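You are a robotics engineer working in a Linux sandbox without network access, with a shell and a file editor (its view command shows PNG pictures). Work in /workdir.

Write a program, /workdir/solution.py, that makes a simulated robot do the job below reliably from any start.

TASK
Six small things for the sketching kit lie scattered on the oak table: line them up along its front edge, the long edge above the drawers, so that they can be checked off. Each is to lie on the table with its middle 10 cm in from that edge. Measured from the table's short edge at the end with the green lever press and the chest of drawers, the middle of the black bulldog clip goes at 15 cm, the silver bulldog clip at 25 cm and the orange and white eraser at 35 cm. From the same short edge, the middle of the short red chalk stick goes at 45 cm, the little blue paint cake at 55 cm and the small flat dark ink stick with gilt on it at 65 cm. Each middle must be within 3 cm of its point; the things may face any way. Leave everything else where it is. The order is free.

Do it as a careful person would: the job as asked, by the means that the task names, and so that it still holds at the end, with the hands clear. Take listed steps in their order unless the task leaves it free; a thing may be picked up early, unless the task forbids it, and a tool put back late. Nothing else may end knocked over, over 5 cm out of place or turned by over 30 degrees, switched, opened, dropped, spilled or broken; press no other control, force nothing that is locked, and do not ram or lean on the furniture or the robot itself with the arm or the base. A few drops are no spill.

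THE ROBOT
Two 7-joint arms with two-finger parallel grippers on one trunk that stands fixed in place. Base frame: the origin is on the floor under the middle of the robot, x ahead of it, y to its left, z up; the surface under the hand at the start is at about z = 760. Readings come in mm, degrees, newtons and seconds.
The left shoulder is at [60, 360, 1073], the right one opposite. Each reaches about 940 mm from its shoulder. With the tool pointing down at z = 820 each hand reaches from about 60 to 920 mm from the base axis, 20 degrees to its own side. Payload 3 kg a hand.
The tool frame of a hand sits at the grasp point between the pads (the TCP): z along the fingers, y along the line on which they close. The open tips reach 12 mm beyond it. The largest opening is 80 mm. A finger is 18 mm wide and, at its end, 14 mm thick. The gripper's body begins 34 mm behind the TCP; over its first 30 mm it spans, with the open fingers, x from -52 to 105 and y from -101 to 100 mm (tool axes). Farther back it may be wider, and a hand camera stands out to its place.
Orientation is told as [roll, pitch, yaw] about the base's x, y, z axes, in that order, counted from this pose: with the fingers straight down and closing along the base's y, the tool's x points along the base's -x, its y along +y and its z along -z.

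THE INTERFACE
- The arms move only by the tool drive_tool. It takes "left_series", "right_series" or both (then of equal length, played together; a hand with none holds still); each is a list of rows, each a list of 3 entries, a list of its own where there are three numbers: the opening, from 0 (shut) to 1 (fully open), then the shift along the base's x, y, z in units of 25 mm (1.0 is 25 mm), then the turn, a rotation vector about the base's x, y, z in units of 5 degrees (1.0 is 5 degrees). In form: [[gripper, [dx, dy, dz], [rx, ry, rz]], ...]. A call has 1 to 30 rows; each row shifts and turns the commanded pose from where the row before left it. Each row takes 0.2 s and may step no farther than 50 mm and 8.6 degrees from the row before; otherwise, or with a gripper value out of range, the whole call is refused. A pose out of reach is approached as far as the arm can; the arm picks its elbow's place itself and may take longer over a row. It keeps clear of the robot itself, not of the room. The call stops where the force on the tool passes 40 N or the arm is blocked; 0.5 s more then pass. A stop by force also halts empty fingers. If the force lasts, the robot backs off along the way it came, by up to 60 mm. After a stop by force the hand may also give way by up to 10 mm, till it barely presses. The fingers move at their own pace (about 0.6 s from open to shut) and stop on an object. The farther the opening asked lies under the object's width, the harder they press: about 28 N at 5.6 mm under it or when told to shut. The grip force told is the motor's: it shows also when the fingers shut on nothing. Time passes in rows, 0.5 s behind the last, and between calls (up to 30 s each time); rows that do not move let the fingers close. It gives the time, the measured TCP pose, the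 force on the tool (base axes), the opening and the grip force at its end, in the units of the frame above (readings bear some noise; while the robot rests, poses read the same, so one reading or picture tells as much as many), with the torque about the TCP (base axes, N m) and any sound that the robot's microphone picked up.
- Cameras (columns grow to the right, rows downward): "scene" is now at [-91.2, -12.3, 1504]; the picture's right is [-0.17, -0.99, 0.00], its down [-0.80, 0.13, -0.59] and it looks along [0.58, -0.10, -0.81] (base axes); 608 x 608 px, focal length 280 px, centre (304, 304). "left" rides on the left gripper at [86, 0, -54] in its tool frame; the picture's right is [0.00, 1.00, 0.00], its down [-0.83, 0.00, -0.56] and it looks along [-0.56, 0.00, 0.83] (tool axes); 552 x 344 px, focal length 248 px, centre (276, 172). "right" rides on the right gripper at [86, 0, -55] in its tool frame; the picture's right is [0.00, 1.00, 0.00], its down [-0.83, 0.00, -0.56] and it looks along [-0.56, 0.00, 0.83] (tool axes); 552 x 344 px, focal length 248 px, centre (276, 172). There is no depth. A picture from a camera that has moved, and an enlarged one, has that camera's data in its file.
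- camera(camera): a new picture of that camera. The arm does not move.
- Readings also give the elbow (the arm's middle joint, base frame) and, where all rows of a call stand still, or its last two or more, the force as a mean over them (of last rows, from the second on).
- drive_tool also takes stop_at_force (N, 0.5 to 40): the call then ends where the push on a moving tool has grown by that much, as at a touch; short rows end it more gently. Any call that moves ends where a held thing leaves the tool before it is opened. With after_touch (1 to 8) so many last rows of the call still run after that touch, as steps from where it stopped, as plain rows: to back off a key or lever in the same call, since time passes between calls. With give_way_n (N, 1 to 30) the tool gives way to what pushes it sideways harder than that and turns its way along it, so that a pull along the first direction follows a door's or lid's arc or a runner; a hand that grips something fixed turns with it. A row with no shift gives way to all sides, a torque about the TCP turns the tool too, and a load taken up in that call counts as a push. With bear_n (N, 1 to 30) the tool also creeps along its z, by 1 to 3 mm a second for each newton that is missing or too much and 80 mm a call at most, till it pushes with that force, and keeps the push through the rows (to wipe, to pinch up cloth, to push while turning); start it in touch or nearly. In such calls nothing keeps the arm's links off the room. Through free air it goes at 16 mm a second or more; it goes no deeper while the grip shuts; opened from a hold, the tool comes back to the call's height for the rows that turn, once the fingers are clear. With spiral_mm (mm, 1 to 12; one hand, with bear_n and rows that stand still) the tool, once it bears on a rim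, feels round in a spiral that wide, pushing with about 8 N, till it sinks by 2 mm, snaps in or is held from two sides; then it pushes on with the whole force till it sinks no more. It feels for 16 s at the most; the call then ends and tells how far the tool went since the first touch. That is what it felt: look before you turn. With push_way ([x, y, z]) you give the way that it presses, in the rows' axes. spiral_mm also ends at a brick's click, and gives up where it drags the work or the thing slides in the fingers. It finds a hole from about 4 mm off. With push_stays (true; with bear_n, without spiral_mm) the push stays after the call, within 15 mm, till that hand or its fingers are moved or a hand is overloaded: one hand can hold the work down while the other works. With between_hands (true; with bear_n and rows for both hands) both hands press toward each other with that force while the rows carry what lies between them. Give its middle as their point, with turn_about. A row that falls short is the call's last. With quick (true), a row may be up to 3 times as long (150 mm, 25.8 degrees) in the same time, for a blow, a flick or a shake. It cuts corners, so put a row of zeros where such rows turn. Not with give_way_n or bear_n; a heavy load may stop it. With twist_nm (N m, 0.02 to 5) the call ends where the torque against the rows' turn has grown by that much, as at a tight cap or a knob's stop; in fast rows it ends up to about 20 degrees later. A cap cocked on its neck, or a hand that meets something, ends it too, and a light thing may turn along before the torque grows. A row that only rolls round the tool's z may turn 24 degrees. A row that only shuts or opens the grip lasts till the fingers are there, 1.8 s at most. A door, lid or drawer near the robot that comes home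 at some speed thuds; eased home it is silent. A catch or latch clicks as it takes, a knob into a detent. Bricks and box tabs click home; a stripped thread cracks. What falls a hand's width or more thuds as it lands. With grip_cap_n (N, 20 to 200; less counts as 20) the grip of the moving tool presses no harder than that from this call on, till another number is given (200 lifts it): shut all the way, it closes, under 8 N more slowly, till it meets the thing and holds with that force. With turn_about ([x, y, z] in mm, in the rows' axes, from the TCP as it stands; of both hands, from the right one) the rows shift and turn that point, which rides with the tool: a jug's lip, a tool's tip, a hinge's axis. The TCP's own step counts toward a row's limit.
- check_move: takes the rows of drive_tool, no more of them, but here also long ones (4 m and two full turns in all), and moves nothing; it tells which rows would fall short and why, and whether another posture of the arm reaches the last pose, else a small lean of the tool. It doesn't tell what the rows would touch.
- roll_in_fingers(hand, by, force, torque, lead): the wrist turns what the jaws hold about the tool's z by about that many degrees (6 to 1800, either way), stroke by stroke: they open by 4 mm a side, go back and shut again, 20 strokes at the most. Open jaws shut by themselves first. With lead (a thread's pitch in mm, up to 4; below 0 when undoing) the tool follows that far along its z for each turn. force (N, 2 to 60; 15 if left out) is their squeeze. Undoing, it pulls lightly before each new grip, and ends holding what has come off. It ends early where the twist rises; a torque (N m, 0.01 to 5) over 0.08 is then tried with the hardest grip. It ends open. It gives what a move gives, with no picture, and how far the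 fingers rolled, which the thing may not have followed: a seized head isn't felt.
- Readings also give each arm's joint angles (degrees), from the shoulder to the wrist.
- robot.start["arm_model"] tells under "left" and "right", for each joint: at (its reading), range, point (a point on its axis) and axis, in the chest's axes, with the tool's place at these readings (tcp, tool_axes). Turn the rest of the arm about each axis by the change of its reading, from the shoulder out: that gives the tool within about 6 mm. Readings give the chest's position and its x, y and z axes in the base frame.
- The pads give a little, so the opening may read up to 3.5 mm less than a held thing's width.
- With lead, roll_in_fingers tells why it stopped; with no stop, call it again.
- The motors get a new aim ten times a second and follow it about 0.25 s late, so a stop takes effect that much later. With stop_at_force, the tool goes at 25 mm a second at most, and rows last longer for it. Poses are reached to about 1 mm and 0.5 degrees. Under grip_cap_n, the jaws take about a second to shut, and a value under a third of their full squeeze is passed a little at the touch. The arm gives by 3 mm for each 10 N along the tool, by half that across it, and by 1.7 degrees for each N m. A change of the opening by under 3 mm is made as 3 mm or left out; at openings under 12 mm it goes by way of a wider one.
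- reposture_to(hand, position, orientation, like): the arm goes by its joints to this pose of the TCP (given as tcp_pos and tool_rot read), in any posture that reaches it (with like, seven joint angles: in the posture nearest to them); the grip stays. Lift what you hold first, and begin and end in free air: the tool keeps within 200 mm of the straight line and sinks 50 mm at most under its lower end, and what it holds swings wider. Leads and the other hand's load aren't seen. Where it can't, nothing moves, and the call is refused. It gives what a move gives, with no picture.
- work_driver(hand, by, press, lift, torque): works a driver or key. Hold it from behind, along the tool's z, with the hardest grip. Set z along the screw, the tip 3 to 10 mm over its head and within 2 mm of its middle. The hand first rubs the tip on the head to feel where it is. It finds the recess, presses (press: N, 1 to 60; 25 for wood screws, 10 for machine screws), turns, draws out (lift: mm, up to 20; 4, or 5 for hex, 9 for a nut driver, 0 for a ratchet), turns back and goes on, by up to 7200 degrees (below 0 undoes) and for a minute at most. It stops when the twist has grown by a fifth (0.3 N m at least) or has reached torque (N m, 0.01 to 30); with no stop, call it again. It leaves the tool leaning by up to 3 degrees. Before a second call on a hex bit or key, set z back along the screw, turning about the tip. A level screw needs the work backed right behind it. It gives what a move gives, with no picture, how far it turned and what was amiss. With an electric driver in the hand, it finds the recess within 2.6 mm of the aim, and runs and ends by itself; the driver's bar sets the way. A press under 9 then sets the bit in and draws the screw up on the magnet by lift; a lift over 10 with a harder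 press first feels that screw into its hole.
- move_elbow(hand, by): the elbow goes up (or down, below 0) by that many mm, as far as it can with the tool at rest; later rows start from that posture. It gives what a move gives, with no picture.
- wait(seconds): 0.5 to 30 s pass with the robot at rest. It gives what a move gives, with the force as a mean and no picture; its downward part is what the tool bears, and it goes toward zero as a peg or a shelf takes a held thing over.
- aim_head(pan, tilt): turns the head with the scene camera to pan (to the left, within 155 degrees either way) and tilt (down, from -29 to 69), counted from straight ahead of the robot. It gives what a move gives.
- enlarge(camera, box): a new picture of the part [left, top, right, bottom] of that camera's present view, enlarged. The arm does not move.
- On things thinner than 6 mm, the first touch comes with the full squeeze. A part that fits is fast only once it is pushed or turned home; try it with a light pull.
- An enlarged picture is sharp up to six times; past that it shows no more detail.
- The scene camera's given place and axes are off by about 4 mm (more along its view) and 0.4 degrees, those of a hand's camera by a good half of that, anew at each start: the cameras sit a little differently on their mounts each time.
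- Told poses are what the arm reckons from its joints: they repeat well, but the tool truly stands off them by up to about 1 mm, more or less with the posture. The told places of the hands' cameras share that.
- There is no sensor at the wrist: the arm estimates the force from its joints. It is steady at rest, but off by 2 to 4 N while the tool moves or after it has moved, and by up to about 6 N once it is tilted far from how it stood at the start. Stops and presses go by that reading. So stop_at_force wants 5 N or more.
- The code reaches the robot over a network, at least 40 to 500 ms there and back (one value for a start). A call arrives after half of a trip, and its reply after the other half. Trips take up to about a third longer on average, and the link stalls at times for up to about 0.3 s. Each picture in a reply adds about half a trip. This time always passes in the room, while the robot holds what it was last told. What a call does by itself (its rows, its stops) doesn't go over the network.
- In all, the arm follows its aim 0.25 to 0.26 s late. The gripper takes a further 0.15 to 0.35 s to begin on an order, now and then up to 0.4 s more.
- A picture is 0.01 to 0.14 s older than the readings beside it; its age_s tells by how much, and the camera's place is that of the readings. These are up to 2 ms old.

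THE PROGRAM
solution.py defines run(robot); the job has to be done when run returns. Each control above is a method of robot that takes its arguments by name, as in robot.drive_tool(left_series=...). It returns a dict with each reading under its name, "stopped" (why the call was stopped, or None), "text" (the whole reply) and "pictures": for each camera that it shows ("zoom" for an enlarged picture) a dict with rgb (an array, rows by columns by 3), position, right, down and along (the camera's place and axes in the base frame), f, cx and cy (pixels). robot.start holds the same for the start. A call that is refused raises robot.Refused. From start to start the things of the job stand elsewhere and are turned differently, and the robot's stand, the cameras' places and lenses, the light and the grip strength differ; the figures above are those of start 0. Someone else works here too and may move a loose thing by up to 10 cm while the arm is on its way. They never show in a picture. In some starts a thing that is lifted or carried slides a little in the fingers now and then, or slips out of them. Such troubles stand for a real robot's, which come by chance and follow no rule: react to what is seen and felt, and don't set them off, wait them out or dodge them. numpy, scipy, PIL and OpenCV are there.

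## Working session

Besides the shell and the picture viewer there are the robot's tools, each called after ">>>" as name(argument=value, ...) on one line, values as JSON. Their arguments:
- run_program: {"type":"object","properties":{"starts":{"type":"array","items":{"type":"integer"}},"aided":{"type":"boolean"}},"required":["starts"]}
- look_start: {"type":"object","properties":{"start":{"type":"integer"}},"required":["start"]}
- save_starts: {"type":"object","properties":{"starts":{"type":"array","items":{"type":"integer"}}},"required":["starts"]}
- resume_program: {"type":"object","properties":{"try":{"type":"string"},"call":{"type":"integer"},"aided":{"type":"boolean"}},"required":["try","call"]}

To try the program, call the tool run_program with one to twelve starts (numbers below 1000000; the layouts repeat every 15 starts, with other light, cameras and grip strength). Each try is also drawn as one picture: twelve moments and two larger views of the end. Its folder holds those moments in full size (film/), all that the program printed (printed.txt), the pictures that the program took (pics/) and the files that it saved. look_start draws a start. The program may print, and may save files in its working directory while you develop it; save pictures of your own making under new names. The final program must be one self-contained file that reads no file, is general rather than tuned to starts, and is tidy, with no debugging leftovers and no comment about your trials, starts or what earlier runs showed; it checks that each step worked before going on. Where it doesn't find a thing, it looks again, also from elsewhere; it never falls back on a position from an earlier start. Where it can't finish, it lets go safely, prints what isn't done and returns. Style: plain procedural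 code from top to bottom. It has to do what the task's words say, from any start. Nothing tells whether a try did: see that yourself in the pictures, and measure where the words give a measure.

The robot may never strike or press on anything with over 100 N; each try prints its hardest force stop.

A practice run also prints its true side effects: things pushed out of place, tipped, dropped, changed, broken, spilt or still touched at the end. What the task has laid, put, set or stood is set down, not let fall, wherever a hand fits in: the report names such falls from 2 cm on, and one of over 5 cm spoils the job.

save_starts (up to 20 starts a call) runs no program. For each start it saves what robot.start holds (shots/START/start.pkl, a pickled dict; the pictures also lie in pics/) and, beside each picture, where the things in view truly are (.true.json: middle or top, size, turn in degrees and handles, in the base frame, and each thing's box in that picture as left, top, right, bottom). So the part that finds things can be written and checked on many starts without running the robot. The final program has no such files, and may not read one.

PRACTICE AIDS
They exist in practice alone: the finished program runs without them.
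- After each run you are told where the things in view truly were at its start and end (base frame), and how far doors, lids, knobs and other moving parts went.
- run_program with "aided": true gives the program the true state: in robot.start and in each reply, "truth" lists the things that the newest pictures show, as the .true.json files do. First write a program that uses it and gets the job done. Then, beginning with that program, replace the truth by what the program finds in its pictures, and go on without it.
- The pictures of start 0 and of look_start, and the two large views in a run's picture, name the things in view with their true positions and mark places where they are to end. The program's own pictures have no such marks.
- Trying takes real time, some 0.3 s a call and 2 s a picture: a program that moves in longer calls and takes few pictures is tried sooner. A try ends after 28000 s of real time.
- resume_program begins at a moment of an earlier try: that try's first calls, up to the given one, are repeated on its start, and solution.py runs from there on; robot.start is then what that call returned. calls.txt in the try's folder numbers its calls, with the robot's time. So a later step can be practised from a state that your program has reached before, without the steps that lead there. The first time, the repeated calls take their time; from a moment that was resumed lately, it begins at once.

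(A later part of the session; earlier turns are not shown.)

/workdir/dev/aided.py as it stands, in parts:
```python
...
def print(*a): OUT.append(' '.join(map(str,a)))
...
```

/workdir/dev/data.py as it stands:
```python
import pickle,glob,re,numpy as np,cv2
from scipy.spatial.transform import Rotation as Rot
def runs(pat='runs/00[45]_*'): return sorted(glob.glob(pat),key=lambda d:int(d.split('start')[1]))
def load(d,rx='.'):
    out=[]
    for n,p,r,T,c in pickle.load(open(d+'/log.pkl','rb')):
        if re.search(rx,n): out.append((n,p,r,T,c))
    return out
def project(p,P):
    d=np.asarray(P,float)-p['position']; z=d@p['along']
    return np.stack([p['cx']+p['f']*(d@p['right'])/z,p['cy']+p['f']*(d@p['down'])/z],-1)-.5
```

>>> resume_program(try="007_start15", call=81)

```text
start 15: the program ran to its end; ended at 231 s after 57 calls; force stops 0; side effects: red chalk broken; picture: runs/009_start15/film.png
truly, at the start (base frame, mm): bulldog clip middle [527.0, -161.0, 765.0], turned -137.0 degrees; oak table front strip top [525.0, 400.0, 760.0], turned -90.0 degrees; bulldog clip middle [607.0, -361.0, 765.0], turned -133.0 degrees; eraser middle [562.0, 102.0, 766.0], turned -90.0 degrees; red chalk middle [595.0, 118.0, 764.0], turned -90.0 degrees; cobalt blue cake middle [619.0, 257.0, 764.0], turned -47.0 degrees; gilt ink stick middle [884.0, 274.0, 764.0], turned -90.0 degrees; embosser lever middle [767.0, -260.0, 969.0], turned to -0.0 degrees (shut 0.0, open 50.0); bulldog clip jaw middle [609.0, -358.0, 771.0], turned to -0.0 degrees (shut 0.0, open 32.0); blotted card middle [708.0, -290.0, 761.0], turned -87.0 degrees; embossing die middle [832.0, -260.0, 817.0], slid to 0.0 (shut 0.0, open 12.0); bulldog clip jaw middle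 [530.0, -159.0, 771.0], turned to -0.0 degrees (shut 0.0, open 32.0); quill pen middle [734.0, 389.0, 763.0], turned -91.0 degrees; brown pencil stub middle [746.0, 383.0, 762.0], turned -92.0 degrees; fine red brush middle [759.0, 389.0, 761.0], turned -91.0 degrees; dip pen middle [775.0, 378.0, 764.0], turned -90.0 degrees
truly, at the end (base frame, mm): bulldog clip middle [497.0, -250.0, 765.0], turned -180.0 degrees; oak table front strip top [525.0, 400.0, 760.0], turned -90.0 degrees; bulldog clip middle [607.0, -361.0, 765.0], turned -133.0 degrees; eraser middle [499.0, -51.0, 766.0], turned -90.0 degrees; red chalk middle [7800.0, -1602.0, -59996.0], turned -89.0 degrees; cobalt blue cake middle [619.0, 257.0, 764.0], turned -47.0 degrees; gilt ink stick middle [884.0, 274.0, 764.0], turned -90.0 degrees; supply drawer middle [632.0, 50.0, 665.0], slid to 0.0 (shut 0.0, open 320.0); trial card middle [715.0, 15.0, 761.0], turned -94.0 degrees; slate inkstone middle [800.0, 165.0, 770.0], turned -90.0 degrees; soapstone seal middle [870.0, 40.0, 794.0], turned -82.0 degrees; brown pencil stub middle [746.0, 383.0, 762.0], turned -92.0 degrees; quill pen middle [734.0, 389.0, 763.0], turned -91.0 degrees; small presentation card middle [805.0, -110.0, 761.0], turned -84.0 degrees; fine red brush middle [759.0, 389.0, 761.0], turned -91.0 degrees; pot of red seal paste middle [885.0, -30.0, 772.0], turned -90.0 degrees
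truly, parts that move: embosser lever turns from 0 (shut) to 50 (open) degrees: -0 at the start, -0 to -0 on the way, -0 at the end; bulldog clip jaw turns from 0 (shut) to 32 (open) degrees: -0 at the start, -0 to -0 on the way, -0 at the end; embossing die slides from 0 (shut) to 12 (open) mm: 0 at the start, 0 to 0 on the way, 0 at the end; bulldog clip jaw turns from 0 (shut) to 32 (open) degrees: -0 at the start, -0 to -0 on the way, -0 at the end; bulldog clip jaw turns from 0 (shut) to 32 (open) degrees: -0 at the start, -0 to -0 on the way, -0 at the end; supply drawer slides from 0 (shut) to 320 (open) mm: 0 at the start, 0 to 0 on the way, 0 at the end; bulldog clip jaw turns from 0 (shut) to 32 (open) degrees: -0 at the start, -0 to -0 on the way, -0 at the end; bulldog clip jaw turns from 0 (shut) to 32 (open) degrees: -0 at the start, -0 to -0 on the way, -0 at the end
20 [(6.0, 6.0, 1.8, 0.1, 'STOP'), (5.5, 8.2, 0.1, 0.1, None), (5.0, 6.8, 0.0, 0.0, None), (4.0, 4.2, 0.0, 0.0, None), (3.0, 6.2, 0.0, 0.0, None)]
25 [(6.0, 6.2, 0.0, 0.2, None), (5.5, 8.7, 0.0, 0.0, None), (5.0, 8.6, 0.0, 0.0, None), (4.0, 6.5, 0.1, 0.0, None), (3.0, 4.0, 0.0, 0.1, None)]
200 [(6.0, 6.1, 0.0, 0.0, None), (5.5, 6.1, 0.1, 0.1, None), (5.0, 4.2, 0.0, 0.0, None), (4.0, 4.5, 0.0, 0.1, None), (3.0, 2.9, 0.1, 0.1, None)]
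[(0.0, 0.0), (0.0, 0.0), (0.0, 33.9), (0.0, 25.3), (0.0, 23.8), (0.0, 8.4)]
```

```bash
cd /workdir && cat > solution.py <<'E'
import numpy as np
S=[[0,0,0],[0,0,0]]
def run(robot):
    def g(mm,n=1,**k):
        r=robot.drive_tool(left_series=[[mm/80,*S]]*n,**k); return r
    robot.drive_tool(left_series=[[19.5/80,[0,0,0.6],[0,0,0]]]*2)
    robot.drive_tool(left_series=[[74/80,[0,0,0],[0,0,18/13]]]*13)
    r=robot.drive_tool(left_series=[[74/80,[0,0,-0.2],[0,0,0]]]*6+[[74/80,*S]])
    print(r['left_tcp_pos'],r['left_tool_rot'])
    for cap in (20,25,30,200):
        out=[]
        for i in range(4):
            g(70+i,grip_cap_n=cap)
            r=g(0,grip_cap_n=cap); r2=robot.wait(seconds=0.6)
            out.append((r['left_opening'],r['left_grip_force'],r2['left_grip_force'],r['stopped'] and 'STOP'))
        print(cap,out)
E
```

```text
(no output)
```

>>> resume_program(try="007_start15", call=81)

```text
start 15: the program ran to its end; ended at 228 s after 51 calls; force stops 0; side effects: red chalk broken; bit~0/2 is still touched; bit~0/5 is still touched; picture: runs/010_start15/film.png
truly, at the start (base frame, mm): bulldog clip middle [527.0, -161.0, 765.0], turned -137.0 degrees; oak table front strip top [525.0, 400.0, 760.0], turned -90.0 degrees; bulldog clip middle [607.0, -361.0, 765.0], turned -133.0 degrees; eraser middle [562.0, 102.0, 766.0], turned -90.0 degrees; red chalk middle [595.0, 118.0, 764.0], turned -90.0 degrees; cobalt blue cake middle [619.0, 257.0, 764.0], turned -47.0 degrees; gilt ink stick middle [884.0, 274.0, 764.0], turned -90.0 degrees; embosser lever middle [767.0, -260.0, 969.0], turned to -0.0 degrees (shut 0.0, open 50.0); bulldog clip jaw middle [609.0, -358.0, 771.0], turned to -0.0 degrees (shut 0.0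, open 32.0); blotted card middle [708.0, -290.0, 761.0], turned -87.0 degrees; embossing die middle [832.0, -260.0, 817.0], slid to 0.0 (shut 0.0, open 12.0); bulldog clip jaw middle [530.0, -159.0, 771.0], turned to -0.0 degrees (shut 0.0, open 32.0); quill pen middle [734.0, 389.0, 763.0], turned -91.0 degrees; brown pencil stub middle [746.0, 383.0, 762.0], turned -92.0 degrees; fine red brush middle [759.0, 389.0, 761.0], turned -91.0 degrees; dip pen middle [775.0, 378.0, 764.0], turned -90.0 degrees
truly, at the end (base frame, mm): bulldog clip middle [497.0, -250.0, 765.0], turned -180.0 degrees; oak table front strip top [525.0, 400.0, 760.0], turned -90.0 degrees; bulldog clip middle [607.0, -361.0, 765.0], turned -133.0 degrees; eraser middle [499.0, -51.0, 766.0], turned -90.0 degrees; red chalk middle [7800.0, -1602.0, -59996.0], turned -90.0 degrees; cobalt blue cake middle [619.0, 257.0, 764.0], turned -47.0 degrees; gilt ink stick middle [884.0, 274.0, 764.0], turned -90.0 degrees; supply drawer middle [632.0, 50.0, 665.0], slid to 0.0 (shut 0.0, open 320.0); trial card middle [715.0, 15.0, 761.0], turned -94.0 degrees; slate inkstone middle [800.0, 165.0, 770.0], turned -90.0 degrees; soapstone seal middle [870.0, 40.0, 794.0], turned -82.0 degrees; quill pen middle [734.0, 389.0, 763.0], turned -91.0 degrees; small presentation card middle [805.0, -110.0, 761.0], turned -84.0 degrees; seal paste lid middle [885.0, -30.0, 783.0], turned -90.0 degrees; dip pen middle [775.0, 378.0, 764.0], turned -90.0 degrees; wooden cover middle [825.0, 381.0, 763.0], turned -90.0 degrees
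truly, parts that move: embosser lever turns from 0 (shut) to 50 (open) degrees: -0 at the start, -0 to -0 on the way, -0 at the end; bulldog clip jaw turns from 0 (shut) to 32 (open) degrees: -0 at the start, -0 to -0 on the way, -0 at the end; embossing die slides from 0 (shut) to 12 (open) mm: 0 at the start, 0 to 0 on the way, 0 at the end; bulldog clip jaw turns from 0 (shut) to 32 (open) degrees: -0 at the start, -0 to -0 on the way, -0 at the end; supply drawer slides from 0 (shut) to 320 (open) mm: 0 at the start, 0 to 0 on the way, 0 at the end
[594.8, 115.8, 772.7] [-0.1, 0.1, 0.2]
20 [(61.4, 17.8, 17.7, None), (61.4, 16.3, 16.6, None), (61.4, 17.1, 16.7, None), (61.4, 16.3, 16.4, None)]
25 [(61.4, 25.6, 26.0, None), (61.4, 25.5, 25.3, None), (61.4, 22.8, 22.1, None), (61.4, 21.5, 22.1, None)]
30 [(61.2, 25.6, 25.6, None), (61.2, 25.9, 26.5, None), (61.2, 28.1, 28.0, None), (61.2, 29.0, 29.3, None)]
200 [(1.6, 43.8, 44.3, None), (1.4, 44.0, 43.6, None), (1.4, 44.5, 44.6, None), (1.4, 44.0, 44.5, None)]
```

```bash
cd /workdir && grep -n "ink stick" -A14 runs/007_start17/out.txt | grep -n "work_on  ink" -A22 | cut -c1-230 | head -60; python3 dev/t_plan.py 2:ink 6:ink 0:ink why 2>&1 | cut -c1-200
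```

```text
19:184:work_on  ink stick False 
20-185-  move  left [759.9, 252.9, 910.0] [0.0, 0.0, 0.0]  -> True at [760.0, 253.7, 909.4] F [1.2, 0.2, 1.2] op 79.8 t 181.4 
21-186-  pic 30 left
22-187:  sightings  ink stick 760.00 [809.9, 252.9] 110  -> [{score=0.63 at=[826.4, 252.4] yaw=180.00} {score=0.29 at=[904.9, 356.4] yaw=260.00}]
23-188-  move  left [760.0, 293.7, 910.0] [0.0, 0.0, 0.0]  -> True at [760.0, 293.9, 910.4] F [0.2, -1.0, 1.0] op 79.8 t 183.2 
24-189-  pic 31 left
25-190-  move  left [720.0, 253.7, 910.0] [0.0, 0.0, 0.0]  -> True at [720.2, 253.0, 910.2] F [-0.1, 0.5, 0.5] op 79.8 t 184.6 
26-191-  pic 32 left
27-192:  possible_grips  left ink stick   -> [{hold=6 spin=180 lean=-20 width=11.00 opening=23.00 room=-9.00 cost=0.80} {hold=6 spin=180 lean=-25 width=11.00 opening=23.00 room=-9.00 cost=1.20} {hold=12 spin=180 lean=-20 width=11.
28-193-  in_reach  left [820.4, 252.4, 776.1] [0.0, -20.0, 0.0]  -> True
29-194-/work_on -> None
30-195-work_on  black bulldog clip False 
31-196-  move  left [380.0, 430.0, 1080.0] [0.0, 0.0, 0.0]  -> True at [380.0, 430.2, 1079.3] F [0.5, -1.5, 0.6] op 79.8 t 189.7 
32-197-  move  right [454.9, -247.6, 910.0] [0.0, 0.0, 0.0]  -> True at [455.1, -247.7, 910.0] F [0.3, 1.1, 0.3] op 80.0 t 192.0 
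33-198-  pic 33 right
34-199-  sightings  black bulldog clip 760.00 [504.9, -247.6] 110  -> [{score=0.80 at=[505.4, -249.6] yaw=311.50}]
35-200-  sightings  silver bulldog clip 760.00 [604.8, -272.6] 110  -> [{score=0.74 at=[604.3, -274.1] yaw=173.00} {score=0.46 at=[676.3, -290.6] yaw=17.00} {score=0.40 at=[716.8, -296.1] yaw=107.50}]
36-201-  sightings  eraser 760.00 [506.1, -97.5] 110  -> [{score=0.65 at=[502.1, -98.5] yaw=0.00}]
37-202-  move  right [455.1, -207.7, 910.0] [0.0, 0.0, 0.0]  -> True at [455.3, -207.5, 909.9] F [0.5, -0.9, 1.1] op 80.0 t 194.4 
38-203-  pic 34 right
39-204-  move  right [415.1, -247.7, 910.0] [0.0, 0.0, 0.0]  -> True at [415.2, -248.0, 909.6] F [-0.4, 0.1, 1.3] op 80.0 t 195.8 
40-205-  pic 35 right
41-206-  possible_grips  right black bulldog clip   -> [{hold=-8 spin=0 lean=0 width=32.00 opening=44.00 room=30.00 cost=0.69} {hold=-5 spin=0 lean=0 width=32.00 opening=44.00 room=30.00 cost=0.99} {hold=-8 spin=180 lean=0 width=3
--
43:266:work_on  ink stick True 
44-267-  move  right [380.0, -430.0, 1080.0] [0.0, 0.0, 0.0]  -> True at [379.6, -430.4, 1079.5] F [0.6, -0.1, 1.1] op 80.0 t 260.4 
45-268-  move  left [776.4, 252.4, 910.0] [0.0, 0.0, 0.0]  -> True at [775.9, 252.7, 910.2] F [0.6, 0.4, 1.1] op 79.8 t 263.8 
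46-269-  pic 43 left
47-270:  sightings  ink stick 760.00 [826.4, 252.4] 110  -> [{score=0.62 at=[825.9, 252.9] yaw=180.00} {score=0.36 at=[903.4, 355.9] yaw=257.00}]
48-271-  move  left [775.9, 292.7, 910.0] [0.0, 0.0, 0.0]  -> True at [775.8, 292.6, 910.5] F [0.5, 0.6, 0.7] op 79.8 t 265.5 
49-272-  pic 44 left
50-273-  move  left [735.9, 252.7, 910.0] [0.0, 0.0, 0.0]  -> True at [736.5, 252.2, 909.5] F [0.8, 0.4, 1.0] op 79.8 t 266.9 
51-274-  pic 45 left
52-275:  possible_grips  left ink stick   -> [{hold=6 spin=180 lean=-20 width=11.00 opening=23.00 room=-8.59 cost=0.80} {hold=6 spin=180 lean=-25 width=11.00 opening=23.00 room=-8.59 cost=1.20} {hold=12 spin=180 lean=-20 width=11.
53-276-  in_reach  left [819.9, 252.9, 776.1] [0.0, -20.0, 0.0]  -> True
54-277:  way_out  ink stick  [{hold=6 spin=180 lean=-20 width=11.00 opening=23.00 room=-8.59 cost=0.80} {hold=6 spin=180 lean=-25 width=11.00 opening=23.00 room=-8.59 cost=1.20} {hold=12 spin=180 lean=-20 width=11.00 opening=23.00
55-278:  pick_up  left ink stick {hold=6 spin=180 lean=-20 width=11.00 opening=23.00 room=-8.59 cost=0.80} 
56-279:    hover  left ink stick {hold=6 spin=180 lean=-20 width=11.00 opening=23.00 room=-8.59 cost=0.80} 
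57-280-      move  left [736.5, 252.2, 835.0] [0.0, -20.0, 0.0] 23.00  -> True at [736.4, 252.5, 835.2] F [0.9, 1.0, 1.1] op 23.4 t 270.9 
58-281-      move  left [819.9, 252.9, 802.6] [0.0, -20.0, 0.0] 23.00 {step=5 stop_at_force=10} -> True at [818.9, 252.5, 802.8] F [-0.3, -0.4, 0.7] op 23.4 t 275.3 
59-282-      pic 46 left
60-283:      sightings  ink stick 760.00 [825.9, 252.9] 12  -> [{score=0.62 at=[825.9, 251.9] yaw=180.00}]
61-284-      move  left [819.9, 251.9, 798.6] [0.0, -20.0, 0.0] 23.00  -> True at [820.3, 252.1, 798.5] F [-0.4, 0.2, 1.0] op 23.4 t 276.9 
62-285-    /hover -> True
63-286-    move  left [819.9, 251.9, 776.1] [0.0, -20.0, 0.0] 23.00 {step=2 stop_at_force=6} -> False at [820.4, 251.9, 792.8] F [-0.2, -0.3, 2.4] op 23.4 t 278.5 stopped in row 5 (left hand): the force on the tool changed by as m
64-287-    move  left [820.5, 251.9, 835.0] [-0.0, -20.0, 0.0] 23.00 {step=20} -> True at [820.4, 252.2, 834.5] F [0.6, 0.6, -0.1] op 23.4 t 280.7 
65-288-  /pick_up -> False
--
67:290:work_on  ink stick True 
68-291-  move  left [775.9, 251.9, 910.0] [0.0, 0.0, 0.0]  -> True at [775.6, 251.9, 910.7] F [-0.6, 0.4, 0.3] op 79.5 t 282.1 
69-292-  pic 47 left
70-293:  sightings  ink stick 760.00 [825.9, 251.9] 110  -> [{score=0.62 at=[825.9, 252.9] yaw=180.00} {score=0.27 at=[903.9, 356.4] yaw=255.50}]
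71-294-  move  left [775.6, 291.9, 910.0] [0.0, 0.0, 0.0]  -> True at [776.2, 291.9, 909.8] F [0.3, 0.8, 1.1] op 79.5 t 283.8 
72-295-  pic 48 left
73-296-  move  left [735.6, 251.9, 910.0] [0.0, 0.0, 0.0]  -> True at [735.0, 251.4, 909.8] F [0.9, 1.0, 1.1] op 79.5 t 285.1 
74-297-  pic 49 left
75-298:  possible_grips  left ink stick   -> [{hold=6 spin=180 lean=-25 width=11.00 opening=23.00 room=-8.20 cost=1.20} {hold=12 spin=180 lean=-25 width=11.00 opening=23.00 room=-8.20 cost=1.80} {hold=18 spin=180 lean=-20 width=11
76-299-  in_reach  left [819.9, 252.9, 776.5] [0.0, -25.0, 0.0]  -> True
77-300:  way_out  ink stick  [{hold=6 spin=180 lean=-25 width=11.00 opening=23.00 room=-8.20 cost=1.20} {hold=12 spin=180 lean=-25 width=11.00 opening=23.00 room=-8.20 cost=1.80} {hold=18 spin=180 lean=-20 width=11.00 opening=23.0
78-301:  pick_up  left ink stick {hold=6 spin=180 lean=-25 width=11.00 opening=23.00 room=-8.20 cost=1.20} 
0 ink + {'hold': 12.0, 'spin': 180.0, 'lean': -25.0, 'width': 11.0, 'opening': 23.0, 'room': 2.0, 'cost': 1.8} yaw 0 None 2.0
    12 -25 23.0 2.0 [485. 701.   8.]
    18 -20 23.0 2.0 [492. 692.  75.]
    12 -20 23.0 1.0 [487. 719.  57.]
    18 -25 23.0 2.0 [491. 692.  80.]
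    12 -25 18.0 2.0 [481. 704.  26.]
    18 -20 18.0 2.0 [492. 692.  75.]
    12 -20 18.0 1.0 [482. 704.  25.]
    18 -25 18.0 2.0 [491. 692.  80.]
    18 -10 23.0 -1.0 [488. 719.  53.]
    6 -25 23.0 -4.0 [492. 701.   9.]
    18 -10 18.0 -1.0 [488. 719.  53.]
    6 -20 23.0 -5.2 [493. 725.  57.]
2 ink + {'hold': 6.0, 'spin': 180.0, 'lean': -20.0, 'width': 11.0, 'opening': 23.0, 'room': -9.6, 'cost': 0.8} yaw 0 [ -0. -25.   0.] 1.7
    6 -20 23.0 -9.6 [424. 730.   5.]
    12 -20 23.0 -9.4 [423. 730.   6.]
    6 -25 23.0 -9.6 [423. 730.   5.]
    0 -20 23.0 -10.6 [438. 730.   8.]
    0 -25 23.0 -10.2 [429. 730.   5.]
    12 -25 23.0 -9.2 [422. 730.   7.]
    18 -20 23.0 -9.0 [420. 730.   8.]
    18 -25 23.0 -9.0 [419. 730.   8.]
    18 -10 23.0 -9.0 [418. 730.   5.]
    12 -10 23.0 -9.8 [424. 730.   5.]
    6 -10 23.0 -10.4 [430. 730.   5.]
    0 -10 23.0 -11.0 [435. 730.   4.]
6 ink + {'hold': -12.0, 'spin': 180.0, 'lean': -25.0, 'width': 11.0, 'opening': 23.0, 'room': -3.0, 'cost': 1.8} yaw 0 [ 13. -22.   0.] 2.2
    -12 -25 23.0 -3.0 [439. 730.  16.]
    -12 -20 23.0 -3.6 [447. 724.   2.]
    -18 -20 23.0 -3.0 [492. 704.  79.]
    -12 -20 18.0 -2.2 [447. 722.   2.]
    -12 -25 18.0 -2.0 [439. 728.  16.]
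    -18 -25 23.0 -4.0 [445. 730.  16.]
    -18 -25 18.0 -2.0 [445. 728.  16.]
    -18 -20 18.0 -3.0 [492. 704.  79.]
    18 -20 23.0 -5.8 [434. 724.   8.]
    -6 -20 23.0 -7.0 [441. 724.   2.]
    -6 -20 18.0 -5.0 [441. 722.   2.]
    18 -25 23.0 -5.8 [435. 724.   9.]
```

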